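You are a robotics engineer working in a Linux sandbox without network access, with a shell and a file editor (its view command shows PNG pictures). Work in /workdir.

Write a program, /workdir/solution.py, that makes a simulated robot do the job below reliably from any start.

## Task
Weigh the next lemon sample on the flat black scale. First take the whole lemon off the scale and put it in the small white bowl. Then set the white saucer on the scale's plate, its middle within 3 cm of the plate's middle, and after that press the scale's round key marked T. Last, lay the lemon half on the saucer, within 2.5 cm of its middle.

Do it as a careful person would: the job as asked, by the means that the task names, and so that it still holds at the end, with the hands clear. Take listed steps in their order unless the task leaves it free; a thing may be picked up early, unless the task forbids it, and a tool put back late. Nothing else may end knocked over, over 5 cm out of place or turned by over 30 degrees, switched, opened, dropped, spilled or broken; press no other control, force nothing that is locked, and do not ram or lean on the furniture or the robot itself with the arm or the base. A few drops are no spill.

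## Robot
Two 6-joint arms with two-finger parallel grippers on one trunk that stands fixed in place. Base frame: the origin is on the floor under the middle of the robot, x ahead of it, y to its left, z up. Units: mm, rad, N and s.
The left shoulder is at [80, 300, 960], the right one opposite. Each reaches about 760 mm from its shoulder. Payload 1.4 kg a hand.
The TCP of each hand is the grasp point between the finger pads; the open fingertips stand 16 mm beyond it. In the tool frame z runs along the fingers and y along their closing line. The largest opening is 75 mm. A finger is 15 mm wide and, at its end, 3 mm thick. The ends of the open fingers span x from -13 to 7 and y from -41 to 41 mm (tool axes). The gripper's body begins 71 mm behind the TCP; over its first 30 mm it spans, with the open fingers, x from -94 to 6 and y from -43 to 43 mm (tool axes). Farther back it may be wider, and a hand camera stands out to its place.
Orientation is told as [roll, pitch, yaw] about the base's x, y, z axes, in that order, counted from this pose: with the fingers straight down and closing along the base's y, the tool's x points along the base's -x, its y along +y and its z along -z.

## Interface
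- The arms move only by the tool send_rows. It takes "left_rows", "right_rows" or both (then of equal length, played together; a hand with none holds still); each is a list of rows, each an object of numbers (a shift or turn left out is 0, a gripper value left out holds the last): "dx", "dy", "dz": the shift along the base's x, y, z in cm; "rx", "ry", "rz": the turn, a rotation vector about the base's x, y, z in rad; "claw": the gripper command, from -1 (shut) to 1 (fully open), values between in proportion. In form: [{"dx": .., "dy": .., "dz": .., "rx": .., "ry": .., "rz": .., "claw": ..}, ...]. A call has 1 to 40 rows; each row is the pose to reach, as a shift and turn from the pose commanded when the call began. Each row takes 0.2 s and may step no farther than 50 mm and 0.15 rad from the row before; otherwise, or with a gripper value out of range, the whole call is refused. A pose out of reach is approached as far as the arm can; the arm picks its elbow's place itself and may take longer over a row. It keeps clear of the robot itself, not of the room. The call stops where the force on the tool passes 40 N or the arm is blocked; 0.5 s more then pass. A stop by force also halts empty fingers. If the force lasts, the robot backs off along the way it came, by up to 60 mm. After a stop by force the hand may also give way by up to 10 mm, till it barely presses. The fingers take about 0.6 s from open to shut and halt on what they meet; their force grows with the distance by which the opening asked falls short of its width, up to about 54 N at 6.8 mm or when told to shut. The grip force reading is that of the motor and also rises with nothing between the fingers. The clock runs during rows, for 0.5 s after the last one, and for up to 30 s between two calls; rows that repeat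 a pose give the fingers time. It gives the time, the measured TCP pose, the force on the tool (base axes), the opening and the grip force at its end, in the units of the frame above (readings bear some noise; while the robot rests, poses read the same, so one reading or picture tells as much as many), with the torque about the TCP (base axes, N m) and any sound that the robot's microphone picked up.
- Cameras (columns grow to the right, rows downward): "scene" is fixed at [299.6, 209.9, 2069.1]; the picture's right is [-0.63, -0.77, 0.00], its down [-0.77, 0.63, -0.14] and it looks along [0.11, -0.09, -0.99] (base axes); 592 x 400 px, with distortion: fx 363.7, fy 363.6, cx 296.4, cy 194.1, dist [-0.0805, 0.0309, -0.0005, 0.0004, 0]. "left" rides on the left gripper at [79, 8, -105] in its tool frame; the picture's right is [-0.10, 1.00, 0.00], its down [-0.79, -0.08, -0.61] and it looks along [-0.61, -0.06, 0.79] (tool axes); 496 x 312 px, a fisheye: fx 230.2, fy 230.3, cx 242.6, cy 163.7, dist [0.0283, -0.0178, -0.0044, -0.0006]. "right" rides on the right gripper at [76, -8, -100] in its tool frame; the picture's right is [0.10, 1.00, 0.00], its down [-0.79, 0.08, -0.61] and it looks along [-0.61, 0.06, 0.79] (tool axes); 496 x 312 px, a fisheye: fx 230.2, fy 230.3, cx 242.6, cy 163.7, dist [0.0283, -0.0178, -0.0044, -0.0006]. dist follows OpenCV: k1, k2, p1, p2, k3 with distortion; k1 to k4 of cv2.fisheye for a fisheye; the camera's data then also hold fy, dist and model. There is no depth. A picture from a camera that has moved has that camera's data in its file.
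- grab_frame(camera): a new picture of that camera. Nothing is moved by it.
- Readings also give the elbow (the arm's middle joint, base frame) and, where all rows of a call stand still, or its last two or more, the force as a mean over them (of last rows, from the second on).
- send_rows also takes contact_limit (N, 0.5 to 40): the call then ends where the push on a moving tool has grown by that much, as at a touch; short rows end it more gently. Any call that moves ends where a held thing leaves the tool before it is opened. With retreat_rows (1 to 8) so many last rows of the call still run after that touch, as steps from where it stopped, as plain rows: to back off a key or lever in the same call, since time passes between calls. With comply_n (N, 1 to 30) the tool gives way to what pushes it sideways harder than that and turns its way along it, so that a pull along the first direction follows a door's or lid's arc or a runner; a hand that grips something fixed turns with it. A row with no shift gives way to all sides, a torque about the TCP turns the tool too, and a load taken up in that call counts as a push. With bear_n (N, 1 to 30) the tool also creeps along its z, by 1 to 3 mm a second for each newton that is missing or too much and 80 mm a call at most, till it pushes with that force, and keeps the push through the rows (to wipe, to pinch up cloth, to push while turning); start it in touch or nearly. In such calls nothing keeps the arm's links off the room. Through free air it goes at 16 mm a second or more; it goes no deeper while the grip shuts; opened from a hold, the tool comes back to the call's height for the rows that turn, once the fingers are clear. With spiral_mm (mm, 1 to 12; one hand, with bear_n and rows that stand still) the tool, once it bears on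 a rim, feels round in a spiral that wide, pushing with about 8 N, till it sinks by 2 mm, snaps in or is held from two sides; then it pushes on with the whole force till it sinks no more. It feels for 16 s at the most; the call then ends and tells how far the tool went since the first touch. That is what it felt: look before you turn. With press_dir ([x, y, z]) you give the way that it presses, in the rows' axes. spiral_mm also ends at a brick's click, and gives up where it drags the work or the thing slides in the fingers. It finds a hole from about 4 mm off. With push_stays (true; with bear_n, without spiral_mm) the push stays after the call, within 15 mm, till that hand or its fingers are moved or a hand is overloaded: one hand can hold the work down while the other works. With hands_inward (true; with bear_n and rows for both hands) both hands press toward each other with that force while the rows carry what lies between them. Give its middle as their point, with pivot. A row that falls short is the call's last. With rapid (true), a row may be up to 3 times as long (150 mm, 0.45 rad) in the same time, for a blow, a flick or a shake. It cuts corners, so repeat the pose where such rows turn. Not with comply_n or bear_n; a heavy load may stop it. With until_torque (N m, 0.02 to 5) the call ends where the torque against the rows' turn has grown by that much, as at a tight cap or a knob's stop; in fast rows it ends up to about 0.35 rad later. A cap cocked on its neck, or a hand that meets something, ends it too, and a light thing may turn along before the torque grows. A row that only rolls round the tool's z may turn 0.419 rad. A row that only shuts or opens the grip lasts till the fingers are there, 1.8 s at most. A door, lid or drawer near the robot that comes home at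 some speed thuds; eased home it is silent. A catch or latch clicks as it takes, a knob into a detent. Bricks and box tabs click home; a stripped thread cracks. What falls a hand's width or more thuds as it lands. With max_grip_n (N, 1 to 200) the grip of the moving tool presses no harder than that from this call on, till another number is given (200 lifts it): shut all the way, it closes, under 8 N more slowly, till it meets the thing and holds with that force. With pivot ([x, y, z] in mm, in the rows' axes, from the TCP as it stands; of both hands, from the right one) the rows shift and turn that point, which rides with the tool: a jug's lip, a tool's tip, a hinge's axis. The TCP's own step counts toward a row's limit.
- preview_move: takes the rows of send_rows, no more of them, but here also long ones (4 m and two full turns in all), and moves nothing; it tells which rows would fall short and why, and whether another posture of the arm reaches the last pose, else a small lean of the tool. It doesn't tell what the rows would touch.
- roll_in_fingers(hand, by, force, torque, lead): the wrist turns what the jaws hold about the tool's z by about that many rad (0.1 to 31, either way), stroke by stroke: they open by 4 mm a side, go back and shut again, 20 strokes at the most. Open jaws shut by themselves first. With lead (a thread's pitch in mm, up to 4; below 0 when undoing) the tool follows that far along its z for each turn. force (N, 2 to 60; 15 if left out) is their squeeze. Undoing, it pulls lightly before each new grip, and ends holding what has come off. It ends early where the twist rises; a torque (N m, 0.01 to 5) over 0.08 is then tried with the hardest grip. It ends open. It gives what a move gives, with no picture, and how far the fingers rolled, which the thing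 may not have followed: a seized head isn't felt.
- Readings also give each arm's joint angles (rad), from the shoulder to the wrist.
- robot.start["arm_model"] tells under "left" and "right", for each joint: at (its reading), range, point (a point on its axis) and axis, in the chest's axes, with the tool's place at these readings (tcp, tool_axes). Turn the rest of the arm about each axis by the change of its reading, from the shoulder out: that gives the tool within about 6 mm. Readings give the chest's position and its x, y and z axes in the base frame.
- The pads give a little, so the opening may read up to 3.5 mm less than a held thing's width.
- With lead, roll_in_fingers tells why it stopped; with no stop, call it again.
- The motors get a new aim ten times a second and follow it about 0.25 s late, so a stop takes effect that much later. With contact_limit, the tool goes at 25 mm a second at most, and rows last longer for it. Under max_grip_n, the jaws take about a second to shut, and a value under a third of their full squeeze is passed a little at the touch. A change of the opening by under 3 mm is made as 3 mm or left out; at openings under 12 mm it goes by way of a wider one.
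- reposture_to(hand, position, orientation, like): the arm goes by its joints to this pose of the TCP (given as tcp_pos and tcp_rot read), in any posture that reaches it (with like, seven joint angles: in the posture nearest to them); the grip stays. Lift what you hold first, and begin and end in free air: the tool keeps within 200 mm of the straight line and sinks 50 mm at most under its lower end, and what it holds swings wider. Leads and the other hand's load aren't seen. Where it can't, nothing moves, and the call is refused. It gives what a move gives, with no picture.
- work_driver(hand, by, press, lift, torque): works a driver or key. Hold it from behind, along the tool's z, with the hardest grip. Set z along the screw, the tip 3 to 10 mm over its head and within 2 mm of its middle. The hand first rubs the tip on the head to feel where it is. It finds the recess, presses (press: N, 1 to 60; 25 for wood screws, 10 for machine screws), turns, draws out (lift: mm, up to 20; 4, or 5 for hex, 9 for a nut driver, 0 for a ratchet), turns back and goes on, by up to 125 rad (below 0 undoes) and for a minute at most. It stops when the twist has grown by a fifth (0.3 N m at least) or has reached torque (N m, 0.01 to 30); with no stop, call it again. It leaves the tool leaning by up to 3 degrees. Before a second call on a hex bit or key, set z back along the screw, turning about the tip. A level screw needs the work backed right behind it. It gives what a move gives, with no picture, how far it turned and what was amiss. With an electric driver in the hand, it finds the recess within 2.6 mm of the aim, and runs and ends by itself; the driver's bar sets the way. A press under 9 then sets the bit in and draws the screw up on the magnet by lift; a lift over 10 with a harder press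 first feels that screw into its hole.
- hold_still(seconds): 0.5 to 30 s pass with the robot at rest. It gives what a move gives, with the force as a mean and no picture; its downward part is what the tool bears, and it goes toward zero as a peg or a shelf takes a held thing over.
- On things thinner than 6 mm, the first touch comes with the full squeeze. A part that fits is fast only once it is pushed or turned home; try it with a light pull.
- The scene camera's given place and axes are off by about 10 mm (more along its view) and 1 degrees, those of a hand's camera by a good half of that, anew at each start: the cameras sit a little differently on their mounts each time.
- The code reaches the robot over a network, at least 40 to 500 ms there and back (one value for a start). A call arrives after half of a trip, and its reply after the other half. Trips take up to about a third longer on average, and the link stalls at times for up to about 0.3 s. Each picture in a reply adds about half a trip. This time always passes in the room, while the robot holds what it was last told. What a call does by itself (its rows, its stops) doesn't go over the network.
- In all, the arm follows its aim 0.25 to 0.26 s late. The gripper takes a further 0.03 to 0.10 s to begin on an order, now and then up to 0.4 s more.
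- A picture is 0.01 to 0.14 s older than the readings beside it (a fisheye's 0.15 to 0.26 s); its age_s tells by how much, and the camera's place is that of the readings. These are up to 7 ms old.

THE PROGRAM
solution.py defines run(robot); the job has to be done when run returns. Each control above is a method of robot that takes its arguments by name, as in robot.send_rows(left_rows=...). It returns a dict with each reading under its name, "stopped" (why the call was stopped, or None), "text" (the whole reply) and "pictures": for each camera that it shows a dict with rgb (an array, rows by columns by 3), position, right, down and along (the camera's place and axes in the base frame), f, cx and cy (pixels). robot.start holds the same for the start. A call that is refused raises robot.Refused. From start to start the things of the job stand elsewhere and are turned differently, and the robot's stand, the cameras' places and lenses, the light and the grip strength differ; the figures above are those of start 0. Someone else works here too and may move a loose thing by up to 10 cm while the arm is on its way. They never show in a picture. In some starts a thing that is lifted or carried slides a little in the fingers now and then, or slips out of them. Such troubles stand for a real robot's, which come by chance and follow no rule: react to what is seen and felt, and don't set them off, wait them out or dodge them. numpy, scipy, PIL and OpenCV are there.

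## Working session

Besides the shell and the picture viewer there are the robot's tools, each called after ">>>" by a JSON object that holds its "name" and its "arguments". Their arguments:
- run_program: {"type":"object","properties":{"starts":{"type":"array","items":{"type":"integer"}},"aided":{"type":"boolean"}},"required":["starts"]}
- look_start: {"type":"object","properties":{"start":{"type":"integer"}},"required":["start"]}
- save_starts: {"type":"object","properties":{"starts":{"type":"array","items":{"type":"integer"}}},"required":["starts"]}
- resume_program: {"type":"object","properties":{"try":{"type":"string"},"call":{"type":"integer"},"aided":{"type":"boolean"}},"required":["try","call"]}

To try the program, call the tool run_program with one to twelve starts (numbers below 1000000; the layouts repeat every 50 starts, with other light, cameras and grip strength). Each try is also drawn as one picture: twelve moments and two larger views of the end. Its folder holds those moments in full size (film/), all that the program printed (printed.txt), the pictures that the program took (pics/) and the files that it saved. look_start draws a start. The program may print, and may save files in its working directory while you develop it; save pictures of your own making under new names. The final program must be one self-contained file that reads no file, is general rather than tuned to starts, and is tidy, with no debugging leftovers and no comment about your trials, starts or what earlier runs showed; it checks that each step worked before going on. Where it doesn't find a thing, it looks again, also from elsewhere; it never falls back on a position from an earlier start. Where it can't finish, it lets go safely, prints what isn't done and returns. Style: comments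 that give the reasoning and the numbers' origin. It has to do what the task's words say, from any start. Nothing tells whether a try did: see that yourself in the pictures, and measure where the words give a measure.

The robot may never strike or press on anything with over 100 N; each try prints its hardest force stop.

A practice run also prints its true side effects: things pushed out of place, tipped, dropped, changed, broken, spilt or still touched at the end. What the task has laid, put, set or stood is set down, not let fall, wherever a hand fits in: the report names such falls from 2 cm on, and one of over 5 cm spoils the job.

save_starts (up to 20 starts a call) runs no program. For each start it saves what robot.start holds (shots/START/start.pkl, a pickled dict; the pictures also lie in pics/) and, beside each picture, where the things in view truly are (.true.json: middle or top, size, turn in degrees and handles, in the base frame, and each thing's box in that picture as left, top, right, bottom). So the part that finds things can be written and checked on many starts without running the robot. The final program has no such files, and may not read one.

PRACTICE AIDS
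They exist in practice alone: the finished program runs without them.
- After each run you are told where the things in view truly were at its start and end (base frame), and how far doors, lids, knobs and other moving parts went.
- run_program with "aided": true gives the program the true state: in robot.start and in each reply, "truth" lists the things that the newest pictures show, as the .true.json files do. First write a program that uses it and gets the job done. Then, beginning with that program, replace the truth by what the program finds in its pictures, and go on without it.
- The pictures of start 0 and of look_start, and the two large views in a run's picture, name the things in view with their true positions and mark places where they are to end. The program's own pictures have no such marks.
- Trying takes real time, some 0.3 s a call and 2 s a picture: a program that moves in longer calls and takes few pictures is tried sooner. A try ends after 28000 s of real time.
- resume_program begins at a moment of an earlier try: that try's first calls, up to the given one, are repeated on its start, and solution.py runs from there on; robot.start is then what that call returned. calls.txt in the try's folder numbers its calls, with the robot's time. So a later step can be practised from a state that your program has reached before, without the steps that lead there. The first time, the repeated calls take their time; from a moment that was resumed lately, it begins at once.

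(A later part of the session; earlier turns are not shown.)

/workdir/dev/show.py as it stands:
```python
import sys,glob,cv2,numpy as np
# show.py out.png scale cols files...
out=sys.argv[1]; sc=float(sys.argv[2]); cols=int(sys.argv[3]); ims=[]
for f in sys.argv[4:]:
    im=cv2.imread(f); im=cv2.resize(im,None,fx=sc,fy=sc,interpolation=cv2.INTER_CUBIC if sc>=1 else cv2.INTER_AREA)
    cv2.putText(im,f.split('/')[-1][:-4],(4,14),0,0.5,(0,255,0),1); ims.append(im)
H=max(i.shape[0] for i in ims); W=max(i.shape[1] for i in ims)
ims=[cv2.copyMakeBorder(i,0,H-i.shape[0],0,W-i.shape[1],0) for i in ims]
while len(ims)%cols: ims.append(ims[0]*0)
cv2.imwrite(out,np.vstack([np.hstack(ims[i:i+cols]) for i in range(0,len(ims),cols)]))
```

```bash
cd /workdir && cat src/p4_planner.py src/p5_arms.py
```

```text
# ---------------------------------------------------------------------------------------------
# Planning. Every wish is a squared cost, scaled so that 1 is a mild drawback.
# ---------------------------------------------------------------------------------------------
# Hand orientations to try: azimuth off the line from the arm's base, tilt from straight down, roll.
ANGLES = grid(np.arange(-90, 91, 7.5), np.arange(0, 76, 3.0), np.arange(-172.5, 181, 7.5)) * DEG
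ORIENTATIONS = leaning(*ANGLES.T)
NUDGES = grid(*[np.array([-5, -2.5, -1, 0, 1, 2.5, 5]) * DEG] * 3)
TOO_COSTLY = 25.0
RELAY_COST = 7.0  # what it is worth to save setting a thing down for the other hand

# opening: of the fingers on the way in; points: where in the tool frame the thing's grip point may lie,
# each with its cost; width: the range of the opening that a proper hold reads; force: of the grip;
# release: the opening that frees it; lift: enough to clear the rim or edge that it has to pass;
# askew: the tilt that costs 1 when it is set down; shifts: (toward the arm, up, cost) for its goal.
Handling = namedtuple("Handling", "opening points width force release lift askew shifts")
HANDLING = {
    # The lemon is nearly as long as the bowl is wide, so it is let go with its tips at the rim's height.
    "lemon": Handling(OPEN, [((-2, 0, 0), 0), ((-2, 0, 5), 0.4), ((-2, 0, 9), 1.2)], (50, 68), 25, 66, 50,
                      15 * DEG, [(0, 5, 0), (3, 12, 1.5)]),
    # The half is widest at its cut face, so only the fingers' ends can hold it.
    "half": Handling(OPEN, [((1, 0, 10), 0)], (48, 62), 20, 68, 28, 7 * DEG, [(0, 0, 0), (8, 0, 1.5)]),
    # The saucer is wider than the hand opens and is pinched by its rim, which takes the full force.
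    "saucer": Handling(25.0, [((-2, 0, 15.5), 0)], (1, 14), 200, 18, 22, 5 * DEG, [(0, 0, 0), (10, 0, 1.5)]),
}

Stance = namedtuple("Stance", "cost position axes")
NO_STANCE = Stance(np.inf, None, None)
# Where a thing is to go: a point in the frame of its carrier, and the hand that takes it on from there.
Goal = namedtuple("Goal", "carrier point taker", defaults=[None])


def cheapest(options):
    return min(options, key=lambda option: option[0])


class Planner:
    """Chooses true poses of the tool, and ways between them, from what the world holds."""

    def __init__(self, world):
        self.world = world
        self.shunned = []  # tool axes with which something went wrong

    def scenery(self):
        return {name: self.world.pose(name) for name in self.world.standing()}

    # -- costs

    def strain(self, hand, position, axes):
        """Near a straight elbow or a joint's end no room is left to correct; beyond, it is infinite."""
        joints, bend = self.world.joints_for(hand, position, axes)
        margin = np.minimum(joints - JOINT_LOW, JOINT_HIGH - joints)
        cost = (excess(0.6, bend) / 0.2) ** 2 + np.sum((excess(0.2, margin) / 0.1) ** 2, -1) + (joints[..., 4] / 1.5) ** 2
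        return np.where((bend > 0.25) & (margin.min(-1) > 0.04), cost, np.inf)

    def known_room(self, points):
        """How far points are inside the space known to be free of other gear.

        That is all before the scale's front edge, and the lanes from the robot up to the job's things.
        """
        if "scale" not in self.world.anchor:
            return np.inf
        x, y, _ = np.moveaxis(self.world.local("scale", points), -1, 0)
        front, back = SCALE.middle[0] + SCALE.half_size[0] * np.array([-1, 1])
        room = np.maximum(front - x, np.minimum(back - x, 170 - np.abs(y)))
        for name, home in self.world.home.items():
            across = np.minimum(y - min(home[1] - 100, -170), max(home[1] + 100, 170) - y)
            room = np.maximum(room, np.minimum(home[0] + max(SHAPES[name].radius, 60) - x, across))
        return room + 12

    def crowding(self, hand, position, axes, opening, scenery, load=None, berth=0.0):
        """The cost of coming near the counter, the things or unknown space with hand, arm or load."""
        balls = gripper_balls(opening)
        wanted = 3 + 0.08 * (FINGERTIP[2] - balls[:, 2])  # errors of tilt grow away from the tips
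        if load is not None:
            balls, wanted = np.vstack([balls, load]), np.r_[wanted, np.full(len(load), 3.0)]
        _, elbow, wrist, root, _ = arm_chain(hand, self.world.joints_for(hand, position, axes)[0])[0]
        arm = np.stack([root] + [wrist + (elbow - wrist) * part for part in (0, 0.25, 0.5, 0.75, 1)], 1)
        points = np.concatenate([position[:, None] + apply(axes[:, None], balls[:, :3]), arm], 1)
        radii, wanted = np.r_[balls[:, 3], [35] * 6], np.r_[wanted, [20] * 6]
        room = np.minimum(points[..., 2] - COUNTER, self.known_room(points))
        for name, (origin, own) in scenery.items():
            near = np.linalg.norm(points - origin, axis=-1) < (260 if name == "scale" else 150)
            room[near] = np.minimum(room[near], SHAPES[name].distance((points[near] - origin) @ own))
        room -= radii
        return np.sum((excess(wanted + berth, room) / (4 + berth / 2)) ** 2 + excess(0.3 * wanted, room) ** 2, 1)

    # -- poses

    def orientations(self, hand, point, near):
        """All orientations, or those close to one chosen before; each with a cost."""
        if near is None:
            axes, cost = turn(azimuth_from(hand, point) * UP) @ ORIENTATIONS, np.zeros(len(ORIENTATIONS))
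            for shunned in self.shunned:  # 3 less the trace is about the square of the angle between
                cost += np.exp(-(3 - np.sum(axes * shunned, (1, 2))) / (20 * DEG) ** 2)
            return axes, cost
        return turn(NUDGES) @ near, np.sum((NUDGES / (4 * DEG)) ** 2, 1)

    def ranked(self, hand, position, axes, cost, opening, scenery, slack=0.0):
        """The stances within slack of the best, best first. Clearance is slow to reckon, so it comes last."""
        keep = cost < TOO_COSTLY
        position, axes = position[keep], axes[keep]
        cost = cost[keep] + self.strain(hand, position, axes)
        balls = gripper_balls(opening)
        cost[(position[:, 2:] + axes[:, 2] @ balls[:, :3].T - balls[:, 3]).min(1) < COUNTER - 3] = np.inf
        order, total, bound = np.argsort(cost), np.full(len(cost), np.inf), TOO_COSTLY
        for first in range(0, len(order), 300):
            batch = order[first:first + 300]
            if cost[batch[0]] >= bound:
                break
            total[batch] = cost[batch] + self.crowding(hand, position[batch], axes[batch], opening, scenery)
            bound = min(bound, total.min() + slack)
        return [Stance(total[i], position[i], axes[i]) for i in np.argsort(total)[:np.sum(total <= bound)]]

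    def picks(self, hand, name, scenery, near=None, slack=0.0):
        """Stances from which the fingers can close on a thing, best first."""
        origin, own = scenery[name]
        axes, cost = self.orientations(hand, origin, near)
        closing_along_axis = slope(axes[:, :, 1] @ own[:, 2])
        if name == "lemon":  # across its girth
            target = origin
            cost += (closing_along_axis / (18 * DEG)) ** 2 + (slope(axes[:, 2, 1]) / (25 * DEG)) ** 2
        elif name == "half":  # level, and below its centre of mass, where its wall is still steep
            target = origin + 12 * own[:, 2]
            cost += (closing_along_axis / (5 * DEG)) ** 2
        else:  # one finger under the rim, nearly along the wall, which falls inward at 20 degrees
            target = origin - 57.5 * unit(level(axes[:, :, 2])) + 16.5 * UP
            cost += (slope(axes[:, 2, 0]) / (2 * DEG)) ** 2 + ((slope(axes[:, 2, 2]) - 22 * DEG) / (4 * DEG)) ** 2
        handling = HANDLING[name]
        found = [stance for point, extra in handling.points
                 for stance in self.ranked(hand, target - axes @ point, axes, cost + extra, handling.opening, scenery, slack)]
        return sorted(found, key=lambda stance: stance.cost)

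    def put(self, hand, name, grip, goal, near=None):
        """The best stance to let go of a thing whose pose in the tool frame is grip."""
        point, handling = self.world.place(goal.carrier, goal.point), HANDLING[name]
        axes, cost = self.orientations(hand, point, near)
        axis = axes @ grip[1][:, 2]
        cost += ((slope(axis[:, 2]) if name == "lemon" else np.arccos(np.clip(axis[:, 2], -1, 1))) / handling.askew) ** 2
        if name == "lemon" and goal.taker:  # pointing at that arm, it is easiest to take
            cost += (slope(axis @ np.cross(UP, unit(level(point - ARM_BASE[goal.taker])))) / (25 * DEG)) ** 2
        axes, axis, cost = (values[cost < TOO_COSTLY] for values in (axes, axis, cost))
        position = point + depth_below_origin(name, axis[:, 2])[:, None] * UP - axes @ grip[0]
        scenery = {other: pose for other, pose in self.scenery().items() if other != name}
        inward = unit(level(ARM_BASE[hand] - point))
        shifts = [(0, 0, 0)] if goal.taker else handling.shifts
        return cheapest([NO_STANCE] + [stance for toward, up, extra in shifts for stance in self.ranked(
            hand, position + toward * inward + up * UP, axes, cost + extra, handling.release, scenery)])

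    def transfer(self, hand, name, goal, scenery):
        """The pick that, together with the put that it allows, costs least; and that cost."""
        best, tried = (np.inf, NO_STANCE), []
        if max(np.linalg.norm(point - ARM_BASE[hand]) for point in
               (scenery[name][0], self.world.place(goal.carrier, goal.point))) > WORK_RADIUS + SHAPES[name].radius:
            return best
        for pick in self.picks(hand, name, scenery, slack=6.0):
            if pick.cost + 0.5 > best[0] or len(tried) >= 40:
                break
            # Picks that hold the thing alike allow the same puts.
            grip = within((pick.position, pick.axes), scenery[name])
            likeness = np.r_[grip[0] / 4, grip[1][:, 2] / (7 * DEG)]
            if all(np.linalg.norm(likeness - other) > 1 for other in tried):
                tried.append(likeness)
                best = cheapest([best, (pick.cost + self.put(hand, name, grip, goal).cost, pick)])
        return best

    def spare_spot(self, name, taker):
        """A free place on the counter, among the job's things and as near as can be to both arms."""
        world, radius = self.world, max(SHAPES[name].radius, 42)
        footprints = [SCALE.middle + SCALE.half_size * grid([-1, 1], [-1, 1])]
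        footprints += [home[:2] + SHAPES[other].points[:, :2] for other, home in world.home.items()]
        hull = cv2.convexHull(np.vstack(footprints).astype(np.float32))
        spots = grid(np.arange(-200, 250, 10.0), np.arange(-500, 500, 10.0), [-SCALE.height])
        inside = np.array([cv2.pointPolygonTest(hull, (x, y), True) for x, y, _ in spots])
        points = world.place("scale") + spots @ world.pose("scale")[1].T
        room = np.min([SHAPES[other].distance(world.local(other, points + 15 * UP))
                       for other in world.standing() if other != name], 0)
        reach = np.max([np.linalg.norm(points - ARM_BASE[hand], axis=1) for hand in HANDS], 0)
        cost = reach / 60 + (excess(radius - 10, inside) / 8) ** 2 + (excess(radius + 35, room) / 12) ** 2
        return Goal("scale", spots[cost.argmin()], taker)

    def route(self, name, goal):
        """The hand, pick and goal of the next leg: straight there, or to a spot for the other hand."""
        scenery, legs = self.scenery(), []
        for hand in HANDS:
            cost, pick = self.transfer(hand, name, goal, scenery)
            legs.append((cost, hand, pick, goal))
        for giver, taker in (HANDS, HANDS[::-1]):
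            if cheapest(legs)[0] > RELAY_COST:
                spot = self.spare_spot(name, taker)
                point = self.world.place(spot.carrier, spot.point)
                there = self.world.resting(name, point, lying(name, azimuth_from(taker, point)))[0]
                cost = RELAY_COST + self.transfer(taker, name, goal, {**scenery, name: there})[0]
                if cost < cheapest(legs)[0]:
                    first, pick = self.transfer(giver, name, spot, scenery)
                    legs.append((cost + first, giver, pick, spot))
        if not np.isfinite(cheapest(legs)[0]):
            raise Setback(f"no way found to bring the {name} to its place")
        return cheapest(legs)[1:]

    def press(self, hand, near=None):
        """The stance with the shut fingers' leading corner on the key; steep, so that they do not skid."""
        key = self.world.place("scale", SCALE.key)
        axes, cost = self.orientations(hand, key, near)
        cost += (np.arccos(np.clip(-axes[:, 2, 2], -1, 1)) / (35 * DEG)) ** 2
        cost += (slope(axes[:, 2, 1]) / (5 * DEG)) ** 2 + (excess(axes[:, 2, 0], -0.2) / 0.1) ** 2
        # Judged 5 mm above the key, since touching it is the aim.
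        found = self.ranked(hand, key + 5 * UP - axes @ FINGERTIP, axes, cost, 0.0, self.scenery())
        return found[0]._replace(position=found[0].position - 5 * UP) if found else NO_STANCE

    def shifted(self, hand, position, axes, shift):
        """The pose shifted; where that is out of reach, also leaned outward or drawn in, or shifted less."""
        if not np.any(shift):
            return position, axes
        outward = unit(level(position - ARM_BASE[hand]))
        lean, inward, part = grid([0, 3, 6, 10, 15], [-20, 0, 4, 10, 20, 40], [1, 0.8, 0.6, 0.4, 0]).T
        positions = position + part[:, None] * shift - inward[:, None] * outward
        leaned = turn(lean[:, None] * DEG * np.cross(outward, UP)) @ axes
        cost = (lean / 6) ** 2 + (inward / 5) ** 2 + ((1 - part) / 0.1) ** 2 + self.strain(hand, positions, leaned) / 4
        return positions[cost.argmin()], leaned[cost.argmin()]

    # -- ways

    def joints_along(self, hand, positions, axes):
        """Joint readings for true poses, kept inside the ranges by enough for the lead on friction."""
        low = JOINT_LOW + 0.02
        low[2] = ELBOW_STRAIGHT + 0.2
        return np.clip(self.world.joints_for(hand, positions, axes)[0], low, JOINT_HIGH - 0.02)

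    def line(self, hand, position, axes):
        start, part = self.world.tool(hand), np.linspace(0, 1, 9)[1:, None]
        change = pose_change((position, axes), start)
        return self.joints_along(hand, start[0] + part * change[:3], turn(part * change[3:]) @ start[1])

    def way(self, hand, position, axes, opening):
        """Joints along a free way to a pose: the straight one, bent up or back as far as need be."""
        world, part = self.world, np.linspace(0, 1, 25)[1:, None]
        start, begin = world.tool(hand)[0], world.joints[hand]
        turning = world.tool(hand, begin + part * (world.joints_for(hand, position, axes)[0] - begin))[1]
        straight = start + part * (position - start)
        back = -world.pose("scale")[1][:, 0] if "scale" in world.anchor else unit(level(ARM_BASE[hand] - straight))
        held, load = world.held_by(hand), None
        if held:
            (origin, own), balls = world.own_pose(held), SHAPES[held].balls
            load = np.c_[origin + balls[:, :3] @ own.T, balls[:, 3]]
        options, scenery = [], self.scenery()
        for up, away, steep in grid([0, 12, 25, 45, 75, 120], [0, 35, 80, 140], [1, 2.5]):
            bump = np.minimum(steep * np.sin(np.pi * part), 1)
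            joints = self.joints_along(hand, straight + bump * (up * UP + away * back), turning)
            cost = self.crowding(hand, *world.tool(hand, joints), opening, scenery, load, berth=12.0).mean()
            # A load is kept low, so that it would not fall far.
            cost += up / (15 if held else 60) + away / 80 + np.abs(np.diff(joints, axis=0)).max() ** 2 * 10
            options.append((cost, joints))
        return cheapest(options)[1]
# ---------------------------------------------------------------------------------------------
# Driving the soft arms
# ---------------------------------------------------------------------------------------------
# Friction stops each joint short of its aim, by 0.2 to 0.6 degrees as measured. The aim leads by
# 85 % of that, so that a correction falls a little short rather than swinging to and fro.
LEAD = 0.85 * np.array([0.2, 0.57, 0.4, 0.38, 0.35, 0.35]) * DEG
# The most mm a row; with a turn of the lead on top, a row stays within its 50 mm and 0.15 rad.
BRISK, CARRYING, GENTLE = 28.0, 22.0, 10.0
MOST_ROWS = 40


class Arms:
    """Turns joint paths into rows, and keeps the commanded poses from which rows count."""

    def __init__(self, robot, world):
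        self.robot, self.world = robot, world
        self.aim = {hand: forward(hand, world.joints[hand]) for hand in HANDS}
        self.lead = {hand: np.zeros(6) for hand in HANDS}

    def send(self, hand, aims, opening=None, **options):
        """Play rows through these commanded poses; gives why the call was stopped, or None."""
        claw = {} if opening is None else {"claw": float(np.clip(2 * opening / OPEN - 1, -1, 1))}
        changes = [pose_change(aim, self.aim[hand]) / [10, 10, 10, 1, 1, 1] for aim in aims]
        rows = [dict(zip(("dx", "dy", "dz", "rx", "ry", "rz"), change.tolist()), **claw) for change in changes]
        try:
            reply = self.robot.send_rows(**{hand + "_rows": rows}, **options)
        except self.robot.Refused as refusal:
            raise Setback(f"a move was refused: {refusal}") from None
        self.world.note(reply)
        self.aim[hand] = aims[-1]
        if reply["stopped"] or "out of reach" in reply["text"]:  # the command now lies near the arm
            self.aim[hand], self.lead[hand] = forward(hand, self.world.joints[hand]), np.zeros(6)
        return reply["stopped"]

    def aims_along(self, hand, path, pace, bearing):
        """Commanded poses that take the joints along a path, starting and ending softly.

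        What the arm trails by now, beyond friction, is sag under a load or give under a push.
        While bearing, that is allowed for all the way; otherwise it is let off on the way.
        """
        last = self.world.joints[hand]
        sag = inverse(hand, *self.aim[hand]) - last - self.lead[hand]
        path = np.vstack([last, path])
        positions, axes = forward(hand, path)
        turns = np.linalg.norm(turn_of(axes[1:] @ axes[:-1].swapaxes(1, 2)), axis=1)
        steps = np.max([np.linalg.norm(np.diff(positions, axis=0), axis=1), 320 * turns,
                        200 * np.abs(np.diff(path, axis=0)).max(1)], 0)
        run = np.r_[0, np.cumsum(steps / pace + 0.1 / len(steps))]
        phase = np.linspace(0, np.pi, int(run[-1] * np.pi / 2) + (3 if bearing else 6))[1:]
        aims = []
        for at in run[-1] * (1 - np.cos(phase)) / 2:
            joints = np.array([np.interp(at, run, column) for column in path.T])
            moved = np.abs(joints - last) > 0.0012  # under 1 mm at arm's length
            self.lead[hand] = np.where(moved, LEAD * np.sign(joints - last), self.lead[hand])
            last = np.where(moved, joints, last)
            aims.append(forward(hand, joints + self.lead[hand] + sag * (1 if bearing else 1 - at / run[-1])))
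        return aims

    def follow(self, hand, path, pace, opening=None, bearing=True):
        aims = self.aims_along(hand, path, pace, bearing)
        aims += aims[-1:] * 2  # the arm trails by 0.25 s and a picture by as much again
        for first in range(0, len(aims), MOST_ROWS):
            stopped = self.send(hand, aims[first:first + MOST_ROWS], opening)
            if stopped:
                raise Setback(f"the {hand} arm was stopped: {stopped}")

    def set_fingers(self, hand, opening, force=200):
        self.send(hand, [self.aim[hand]] * 4, opening, max_grip_n=force)
```

```bash
cd /workdir && cat src/p6_job.py; cat dev/debug.py dev/build.sh dev/ann.sh dev/lib.py
```

```text
# ---------------------------------------------------------------------------------------------
# The job
# ---------------------------------------------------------------------------------------------
GOALS = {"lemon": Goal("bowl", BOWL_FLOOR * UP), "saucer": Goal("scale", SCALE.plate),
         "half": Goal("saucer", SAUCER_FLOOR * UP)}
# The task's 30 and 25 mm, less what the pictures may err; a lemon farther out than this is not in the bowl.
TOLERANCE = {"lemon": 25.0, "saucer": 23.0, "half": 19.0}
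# Larger and plainer things first: once known, they are not mistaken for the others.
SEARCH_ORDER = ("saucer", "bowl", "lemon", "half", "scale")
MOST_ROUNDS = 30


class Job:
    def __init__(self, robot):
        self.robot = robot
        self.world = World(robot.start)
        self.planner = Planner(self.world)
        self.arms = Arms(robot, self.world)
        self.tared = False
        self.parked = set()
        self.attempt = None  # the tool's axes in the step under way

    # -- moving

    def travel(self, hand, position, axes, opening=None):
        """Go by a free way."""
        self.parked.discard(hand)
        widest = max(self.world.opening[hand], opening or 0)
        pace = CARRYING if self.world.held_by(hand) else BRISK
        self.arms.follow(hand, self.planner.way(hand, position, axes, widest), pace, opening)

    def glide(self, hand, position, axes, tolerance=np.inf):
        """Go straight, and correct until the fingers are within the tolerance."""
        for _ in range(4):
            self.arms.follow(hand, self.planner.line(hand, position, axes), GENTLE)
            if np.linalg.norm(self.world.tool(hand)[0] - position) < tolerance:
                break

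    def draw_back(self, hand, distance, upward=0.0):
        position, axes = self.world.tool(hand)
        self.glide(hand, *self.planner.shifted(hand, position, axes, distance * unit(upward * UP - axes[:, 2])))

    def perch(self, hand, azimuth, radius, height, tilt, opening=None):
        """Go to a pose over the robot's side of the counter."""
        position = level(ARM_BASE[hand]) + [radius * np.cos(azimuth), radius * np.sin(azimuth), height]
        self.travel(hand, position, leaning(azimuth, tilt), opening)

    def park(self, hand):
        if hand not in self.parked:
            self.perch(hand, 0.0, 200, COUNTER + 120, 20 * DEG, OPEN)
            self.parked.add(hand)

    # -- looking

    def picture(self, camera):
        return self.robot.grab_frame(camera=camera)["pictures"][camera]

    def look(self, camera):
        return self.world.new_view(camera, self.picture(camera))

    def toward_work(self, hand):
        known = [self.world.place(name) for name in ("lemon", "scale") if name in self.world.standing()]
        return azimuth_from(hand, known[-1] if known else np.array([600.0, 0.0, COUNTER]))

    def outlooks(self):
        """Views of the counter: from where the cameras are, then from other places of the free hands."""
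        for camera in ("scene",) + HANDS:
            yield self.look(camera)
        for aside, radius in ((0, 280), (-30, 240), (30, 240), (-60, 200), (60, 200)):
            for hand in HANDS:
                if not self.world.held_by(hand):
                    self.perch(hand, self.toward_work(hand) + aside * DEG, radius, COUNTER + 160, 30 * DEG)
                    yield self.look(hand)
                    yield self.look("scene")
                    self.park(hand)

    def survey(self):
        """See every thing that is not in a hand, wherever it may be by now."""
        wanted = [name for name in SEARCH_ORDER if name not in self.world.holder]
        for name in set(wanted) & set(self.world.anchor):
            self.world.loosen(name, spread(2, 0, 0, 0.5))
        for view in self.outlooks():
            wanted = [name for name in wanted if not self.world.find(view, name)]
            if not wanted:
                return
        raise Setback("cannot see the " + " and the ".join(wanted))

    def watch(self, hand, *needed):
        """Update all that the hand's camera shows; what is needed may have been nudged, but must be there."""
        world, view = self.world, self.look(hand)
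        for name in needed:
            world.loosen(name, np.r_[[1.5] * 3, [1.5 * DEG] * 3] if name in world.holder else spread(1.5, 0, 0, 0.5))
        seen = {name: world.sight(view, name) for name in SEARCH_ORDER if name in world.anchor}
        for name in needed:
            if name in world.holder and seen[name] != "seen":  # it may have slid in the fingers
                world.loosen(name, np.r_[[6] * 3, [8 * DEG] * 3])
                seen[name] = world.sight(view, name)
            if seen[name] == "missing":
                raise Setback(f"the {name} is not where it was")
        return seen

    def prepare(self):
        """Find the things roughly, get the hands over the counter and place their cameras by their fingers."""
        world = self.world
        view = world.new_view("scene", self.robot.start["pictures"]["scene"])
        for name in SEARCH_ORDER:
            world.find(view, name)
        for hand in HANDS:
            position, axes = world.tool(hand)
            if position[2] < COUNTER + 80:  # it hangs before the counter's edge
                self.glide(hand, level(position) + (COUNTER + 90) * UP, axes)
            self.park(hand)
        for hand in HANDS:
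            for aside, tilt in ((0, 55), (-20, 62), (20, 62), (0, 70)):  # the white wall behind the fingers
                self.perch(hand, self.toward_work(hand) + aside * DEG, 320, COUNTER + 195, tilt * DEG, OPEN)
                picture = self.picture(hand)
                if world.calibrate_mount(hand, picture):
                    break
            view = world.new_view(hand, picture)
            for name in SEARCH_ORDER:
                if name in world.anchor:
                    world.sight(view, name)
            self.park(hand)

    # -- handling

    def pick(self, hand, name, planned):
        world, planner, handling = self.world, self.planner, HANDLING[name]
        self.attempt, inward = planned.axes, planned.axes[:, 2]
        self.travel(hand, *planner.shifted(hand, planned.position, planned.axes, -90 * inward), handling.opening)
        # Each look is nearer, and so truer, than the last; the fingers come in along their own line.
        sightings = 0
        for short, tolerance in ((45, np.inf), (18, 4.0), (0, 2.0), (0, 2.0)):
            sightings += self.watch(hand, name)[name] == "seen"
            stance = cheapest([NO_STANCE] + planner.picks(hand, name, planner.scenery(), planned.axes))
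            if stance is NO_STANCE or not (short or sightings):
                raise Setback(f"the {name} cannot be taken as planned")
            position, axes = planner.shifted(hand, stance.position, stance.axes, -short * inward)
            if short or np.linalg.norm(world.tool(hand)[0] - position) > tolerance:
                self.glide(hand, position, axes, tolerance)
        grip = within(world.tool(hand), world.pose(name))
        self.arms.set_fingers(hand, 0, handling.force)
        world.take(name, hand, grip)
        self.check_width(hand, name)
        self.glide(hand, *planner.shifted(hand, *world.tool(hand), handling.lift * UP), 6.0)
        self.check_width(hand, name)
        self.watch(hand, name)

    def holds(self, hand, name):
        low, high = HANDLING[name].width
        return low < self.world.opening[hand] < high

    def check_width(self, hand, name):
        if not self.holds(hand, name):
            raise Setback(f"the {name} is not in the fingers")

    def put(self, hand, name, goal):
        world, planner, handling = self.world, self.planner, HANDLING[name]
        planned = planner.put(hand, name, world.own_pose(name), goal)
        if planned is NO_STANCE:  # the goal has moved, or the thing has slid: set it down to take it anew
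            goal = planner.spare_spot(name, hand)
            planned = planner.put(hand, name, world.own_pose(name), goal)
        if planned is NO_STANCE:
            raise Setback(f"no way found to set the {name} down")
        self.attempt = planned.axes
        self.travel(hand, *planner.shifted(hand, planned.position, planned.axes, handling.lift * UP))
        for height in (handling.lift, 10, 0):
            self.check_width(hand, name)
            self.watch(hand, name, goal.carrier)
            stance = planner.put(hand, name, world.own_pose(name), goal, planned.axes)
            if stance is NO_STANCE:
                raise Setback(f"the {name} cannot be set down as planned")
            position, axes = planner.shifted(hand, stance.position, stance.axes, height * UP)
            if height:
                self.glide(hand, position, axes, 2 + height / 5)
        self.let_go(hand, name, position, axes)

    def let_go(self, hand, name, position, axes):
        # Aimed as if empty, the soft wrist sags until the thing stands, and does not spring up afterwards.
        self.arms.follow(hand, self.planner.line(hand, position, axes), GENTLE, bearing=False)
        self.arms.set_fingers(hand, HANDLING[name].release)
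        self.world.set_down(name, 5.0)
        # The finger under the saucer's rim has to leave along the wall, or it would lift the rim.
        self.draw_back(hand, 60, 0.0 if name == "saucer" else 0.8)

    def move(self, name, goal):
        hand = self.world.holder.get(name)
        if hand is None:
            hand, stance, goal = self.planner.route(name, goal)
            self.pick(hand, name, stance)
        self.put(hand, name, goal)

    def tare(self):
        planner = self.planner
        hand = min(HANDS, key=lambda hand: planner.press(hand).cost)
        planned = planner.press(hand)
        if planned is NO_STANCE:
            raise Setback("no way found to the key")
        self.attempt = planned.axes
        self.travel(hand, *planner.shifted(hand, planned.position, planned.axes, 45 * UP), 0.0)
        # A key takes 2 to 25 N and the arm gives about 1 mm for each, so it is aimed that far beyond.
        for depth in (14, 26, 42):
            for height, tolerance in ((25, 4.0), (8, 2.0)):
                self.watch(hand, "scale")
                stance = planner.press(hand, planned.axes)
                if stance is NO_STANCE:
                    raise Setback("the key cannot be pressed as planned")
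                self.glide(hand, stance.position + height * UP, stance.axes, tolerance)
            down = self.arms.aims_along(hand, planner.line(hand, stance.position - depth * UP, stance.axes), 6.0, True)
            self.arms.send(hand, down + down[-1:] * 2, contact_limit=35)
            above = planner.shifted(hand, stance.position, stance.axes, 35 * UP)
            self.arms.follow(hand, planner.line(hand, *above), GENTLE, bearing=False)
            if self.shows_zero(hand):
                self.tared = True
                return
        raise Setback("the display does not show zero")

    def shows_zero(self, hand):
        """On the display "0 g" is 22 mm wide, and each further digit adds 10."""
        self.arms.send(hand, [self.arms.aim[hand]] * 4)  # time for the reading to settle
        for camera in (hand, "scene"):
            view = self.look(camera)
            width = self.world.text_width(view) if self.world.sight(view, "scale") == "seen" else None
            if width is not None:
                return width < 28
        raise Setback("the display cannot be read")

    # -- the order of things

    def in_place(self, name):
        world, goal = self.world, GOALS[name]
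        if not {name, goal.carrier} <= set(world.standing()):
            return False
        return np.linalg.norm(level(world.place(name) - world.place(goal.carrier, goal.point))) < TOLERANCE[name]

    def undone(self):
        self.tared &= self.in_place("saucer")
        steps = {"lemon": self.in_place("lemon"), "saucer": self.in_place("saucer"), "tare": self.tared,
                 "half": self.in_place("half")}
        return [step for step, done in steps.items() if not done]

    def recover(self):
        """Get empty hands out from among the things, and give up on what has left the fingers."""
        world = self.world
        for hand in set(HANDS) - self.parked:
            name = world.held_by(hand)
            if name and self.holds(hand, name):
                continue
            if name:
                world.set_down(name, 12.0)
            if world.tool(hand)[0][2] < COUNTER + 70:
                self.arms.set_fingers(hand, OPEN if world.opening[hand] > 30 else 25)
                self.draw_back(hand, 50)

    def work(self):
        self.prepare()
        setback = False
        for _ in range(MOST_ROUNDS):
            try:
                if setback:
                    self.recover()
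                setback, self.attempt = False, None
                for hand in HANDS:
                    if not self.world.held_by(hand):
                        self.park(hand)
                self.survey()
                steps = list(self.world.holder) or self.undone()
                if not steps:
                    return
                if steps[0] == "tare":
                    self.tare()
                else:
                    self.move(steps[0], GOALS[steps[0]])
            except Setback as why:
                print(f"Trying again: {why}.")
                setback = True
                if self.attempt is not None:
                    self.planner.shunned.append(self.attempt)


def run(robot):
    job = Job(robot)
    job.work()
    print("Not done:", job.undone())


# ======================= DEV ONLY =======================
import pickle as _pk, time as _tm
np.set_printoptions(precision=1, suppress=True, linewidth=220)
_N = dict(lemon='lemon', half='lemon half', bowl='sugar bowl', saucer='saucer', scale='kitchen scale tare button')
_S = dict(n=0, truth={}, log=[], trace=open('trace.txt', 'w'), t=0, views=[])
def _say(*a):
    print('[%5.1f]' % _S['t'], *a, file=_S['trace'], flush=True)
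def _draw(W, view):
    im = view.rgb[..., ::-1].astype(np.uint8).copy()
    def dots(P, c):
        for u, v in view.project(P[unit(P)[:, 2] > 0.2]): cv2.circle(im, (int(round(u)), int(round(v))), 1, c, -1)
    cam = W.camera(view.camera)
    for n in W.anchor:
        pose = within(cam, W.pose(n))
        if unit(pose[0])[2] < 0.3: continue
        r = view.__dict__.get('res', {}).get(n)
        dots(hull_outline(SHAPES[n].points)(*pose)[0][::1 if view.camera in HANDS else 3], {'seen': (0, 0, 255), 'missing': (255, 0, 255)}.get(r, (255, 128, 0)))
        if n == 'scale': dots(pose[0] + (SCALE.key + revolved([(8.5, 0)], 8)) @ pose[1].T, (0, 255, 0))
    return im
def _flush(W):
    while _S['views']:
        i, v = _S['views'].pop(0); im = _draw(W, v); cv2.putText(im, '%d %s' % (i, v.tag), (4, 14), 0, 0.5, (0, 255, 0), 1); cv2.imwrite('ann_%03d.jpg' % i, im)
        out = []
        for n, r in v.__dict__.get('res', {}).items():
            e = ''
            if n in W.anchor and _N[n] in v.truth and (r == 'seen' or r == 'missing'):
                loc = dict(lemon=(0, 0, 0), half=(0, 0, 19), bowl=(0, 0, 21.5), saucer=(0, 0, 10), scale=SCALE.key - 2 * UP)[n]
                e = str(W.place(n, loc) - v.truth[_N[n]]['centre'])
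            out.append('%s:%s%s%s' % (n, r[0].upper() if r == 'missing' else r[0], v.__dict__.get('fits', {}).get(n, ''), e))
        _say('  view', i, v.camera, ' '.join(out))
        for n in W.holder:
            p, A = W.own_pose(n); _say('     in hand', n, p, 'axis', A[:, 2] * 100, 'tilt %.1f' % np.degrees(np.arccos(W.pose(n)[1][2, 2])))
def _wrap(cls, name, before=None, after=None):
    f = getattr(cls, name)
    def g(self, *a, **k):
        if before: before(self, *a, **k)
        r = f(self, *a, **k)
        if after: after(self, r, *a, **k)
        return r
    setattr(cls, name, g)
def _nv(W, v, cam, pic):
    v.tag = _S.get('tag', ''); v.truth = dict(_S['truth']); _S['views'].append((_S['n'], v)); _S['n'] += 1
_wrap(World, 'new_view', lambda W, *a: _flush(W), _nv)
_fo = fit_outline
def fit_outline(*a):
    _S['fit'] = _fo(*a); return _S['fit']
def _si(W, r, v, n):
    v.__dict__.setdefault('res', {})[n] = r
    if _S.get('fit') is not None: v.__dict__.setdefault('fits', {})[n] = '(%.0f,%.0f)' % (100 * _S['fit'].seen, 100 * _S['fit'].support)
_wrap(World, 'sight', lambda W, v, n: _S.update(fit=None), _si)
_wrap(World, 'search', None, lambda W, r, v, n, area=None: _say('  search', v.camera, n, r, W.place(n) if r else ''))
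_wrap(World, 'calibrate_mount', None, lambda W, r, h, p: _say('  calibrate', h, r, 'support %.2f' % _S['fit'].support, _S['fit'].change[:3]))
def _desc(W, h, st):
    if st.position is None: return 'NONE'
    q, b = W.joints_for(h, st.position, st.axes)
    return 'c%.1f %s tilt%.0f side%.0f roll%.0f bend%.2f' % (st.cost, st.position, np.degrees(np.arccos(-st.axes[2, 2])), np.degrees(q[4]), np.degrees(q[5]), b)
def _step(tag):
    def f(J, *a, **k):
        _flush(J.world); _S['tag'] = tag + ' ' + ' '.join(x for x in a if isinstance(x, str)); _say(_S['tag'].upper(), _desc(J.world, a[0], a[2]) if tag == 'pick' else '')
    return f
for _n in ('pick', 'put', 'tare', 'survey', 'recover', 'let_go', 'prepare'): _wrap(Job, _n, _step(_n))
def _gl(J, r, h, p, R, tol=np.inf):
    e = pose_change(J.world.tool(h), (p, R)); _say('  glide', h, p, 'err', e[:3], np.degrees(e[3:]), 'F', _S['F'][h])
_wrap(Job, 'glide', lambda J, *a, **k: _flush(J.world), _gl)
_wrap(Job, 'travel', lambda J, *a, **k: _flush(J.world), lambda J, r, h, p, R, o=None: _say('  travel', h, p, 'err', J.world.tool(h)[0] - p))
_wrap(Arms, 'set_fingers', lambda A, *a: _flush(A.world), lambda A, r, h, o, f=200: _say('  fingers', h, o, '->', A.world.opening[h], 'force', _S['G'][h]))
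def _pp(P, r, h, n, grip, goal, near=None):
    if n in P.world.holder: _flush(P.world); _say('  plan put', _desc(P.world, h, r), 'relay' if goal.taker else '')
_wrap(Planner, 'put', None, _pp)
_wrap(World, 'text_width', None, lambda W, r, v: _say('  text width', r))
_wrap(Arms, 'send', None, lambda A, r, h, aims, o=None, **k: 'contact_limit' in k and _say('  pressed F', _S['F'][h], 'tip-key', A.world.tool(h)[0] + A.world.tool(h)[1] @ FINGERTIP - A.world.place('scale', SCALE.key)))
_si0 = Setback.__init__
def _sb(self, *a): Exception.__init__(self, *a); _say('SETBACK', *a)
Setback.__init__ = _sb
class _Spy:
    def __init__(s, r): s.r = r; s.start = r.start; s.Refused = r.Refused; s.t(r.start)
    def t(s, r):
        if r.get('truth'): _S['truth'] = {o['name']: o for o in r['truth']}
    def send_rows(s, **k):
        r = s.r.send_rows(**k); _S['t'] = r['t']; _S['F'] = {h: r[h + '_ft_force'] for h in HANDS}; _S['G'] = {h: r[h + '_grasp_force'] for h in HANDS}
        extra = [l for l in r['text'].split('\n') if l and not l.startswith(('t:', 'left_', 'right_', 'chest', 'left joints', 'right joints'))]
        if extra or r['stopped']: _say('  !!', r['stopped'], extra)
        _S['log'].append(('rows', k, {a: b for a, b in r.items() if a != 'truth'})); return r
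    def grab_frame(s, **k):
        r = s.r.grab_frame(**k); s.t(r); _S['log'].append(('pic', k, r)); return r
    def __getattr__(s, n): return getattr(s.r, n)
_run = run
_ji = Job.__init__
def _jinit(J, r): _ji(J, r); _S['job'] = J
Job.__init__ = _jinit
def run(robot):
    try: _run(_Spy(robot))
    finally:
        _flush(_S['job'].world); _pk.dump((dict(robot.start), _S['log']), open('log.pkl', 'wb'))
#!/bin/bash
cd /workdir
python3 - "$@" <<'P'
import glob,sys
s='\n\n'.join(open(p).read() for p in sorted(glob.glob('src/p*.py')))
if len(sys.argv)>1 and sys.argv[1]=='dev':
    s+=open('dev/debug.py').read()
    for a in sys.argv[2:]: s+='\n'+a+'\n'
open('solution.py','w').write(s); compile(s,'solution.py','exec')
P
#!/bin/bash
# ann.sh run scale cols ids...
r=$(ls -d /workdir/runs/$1* | head -1); sc=$2; c=$3; shift 3
python3 /workdir/dev/show.py /workdir/v/a.png $sc $c $(for i in "$@"; do printf "$r/ann_%03d.jpg " $i; done)
import sys,time,pickle,os; sys.path.insert(0,'/workdir/dev')
import glob
exec(''.join(open(p).read()+'\n\n' for p in sorted(glob.glob('/workdir/src/p*.py'))))
import truth as TT
N=dict(lemon='lemon',half='lemon half',bowl='sugar bowl',saucer='saucer')
np.set_printoptions(precision=1,suppress=True,linewidth=200)
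def true_place(T,n):
    if n=='scale': return np.array(T['kitchen scale tare button']['centre'])+[0,0,2]
    return np.array(T[N[n]]['centre'])-[0,0,dict(lemon=0,half=19,bowl=21.5,saucer=9.5)[n]]
def est_place(W,n): return W.place(n,SCALE.key) if n=='scale' else W.place(n)
def draw(W,view,scale=2):
    im=cv2.resize(view.rgb[...,::-1].astype(np.uint8),None,fx=scale,fy=scale,interpolation=cv2.INTER_CUBIC)
    m=cv2.resize(view.mask,None,fx=scale,fy=scale,interpolation=cv2.INTER_NEAREST)
    cs,_=cv2.findContours((m>.5).astype(np.uint8),cv2.RETR_LIST,cv2.CHAIN_APPROX_NONE); cv2.drawContours(im,cs,-1,(255,128,0),1)
    def dots(P,c):
        for u,v in view.project(P[unit(P)[:,2]>0.2]): cv2.circle(im,(int(round((u+.5)*scale-.5)),int(round((v+.5)*scale-.5))),1,c,-1)
    cam=W.camera(view.camera)
    for n in W.anchor:
        pose=within(cam,W.pose(n))
        if unit(pose[0])[2]<0.3: continue
        dots(hull_outline(SHAPES[n].points)(*pose)[0],(0,0,255))
        if n=='scale': dots(pose[0]+(SCALE.key+revolved([(8.5,0)],16))@pose[1].T,(0,255,0))
    if view.camera in HANDS: dots(finger_outline(W.opening[view.camera])(*within(W.mount[view.camera],(FINGERTIP,np.eye(3))))[0],(0,255,0))
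    return im
def sheet(ims,cols):
    H=max(i.shape[0] for i in ims); W=max(i.shape[1] for i in ims)
    ims=[cv2.copyMakeBorder(i,0,H-i.shape[0],0,W-i.shape[1],0) for i in ims]
    while len(ims)%cols: ims.append(ims[0]*0)
    return np.vstack([np.hstack(ims[i:i+cols]) for i in range(0,len(ims),cols)])
```

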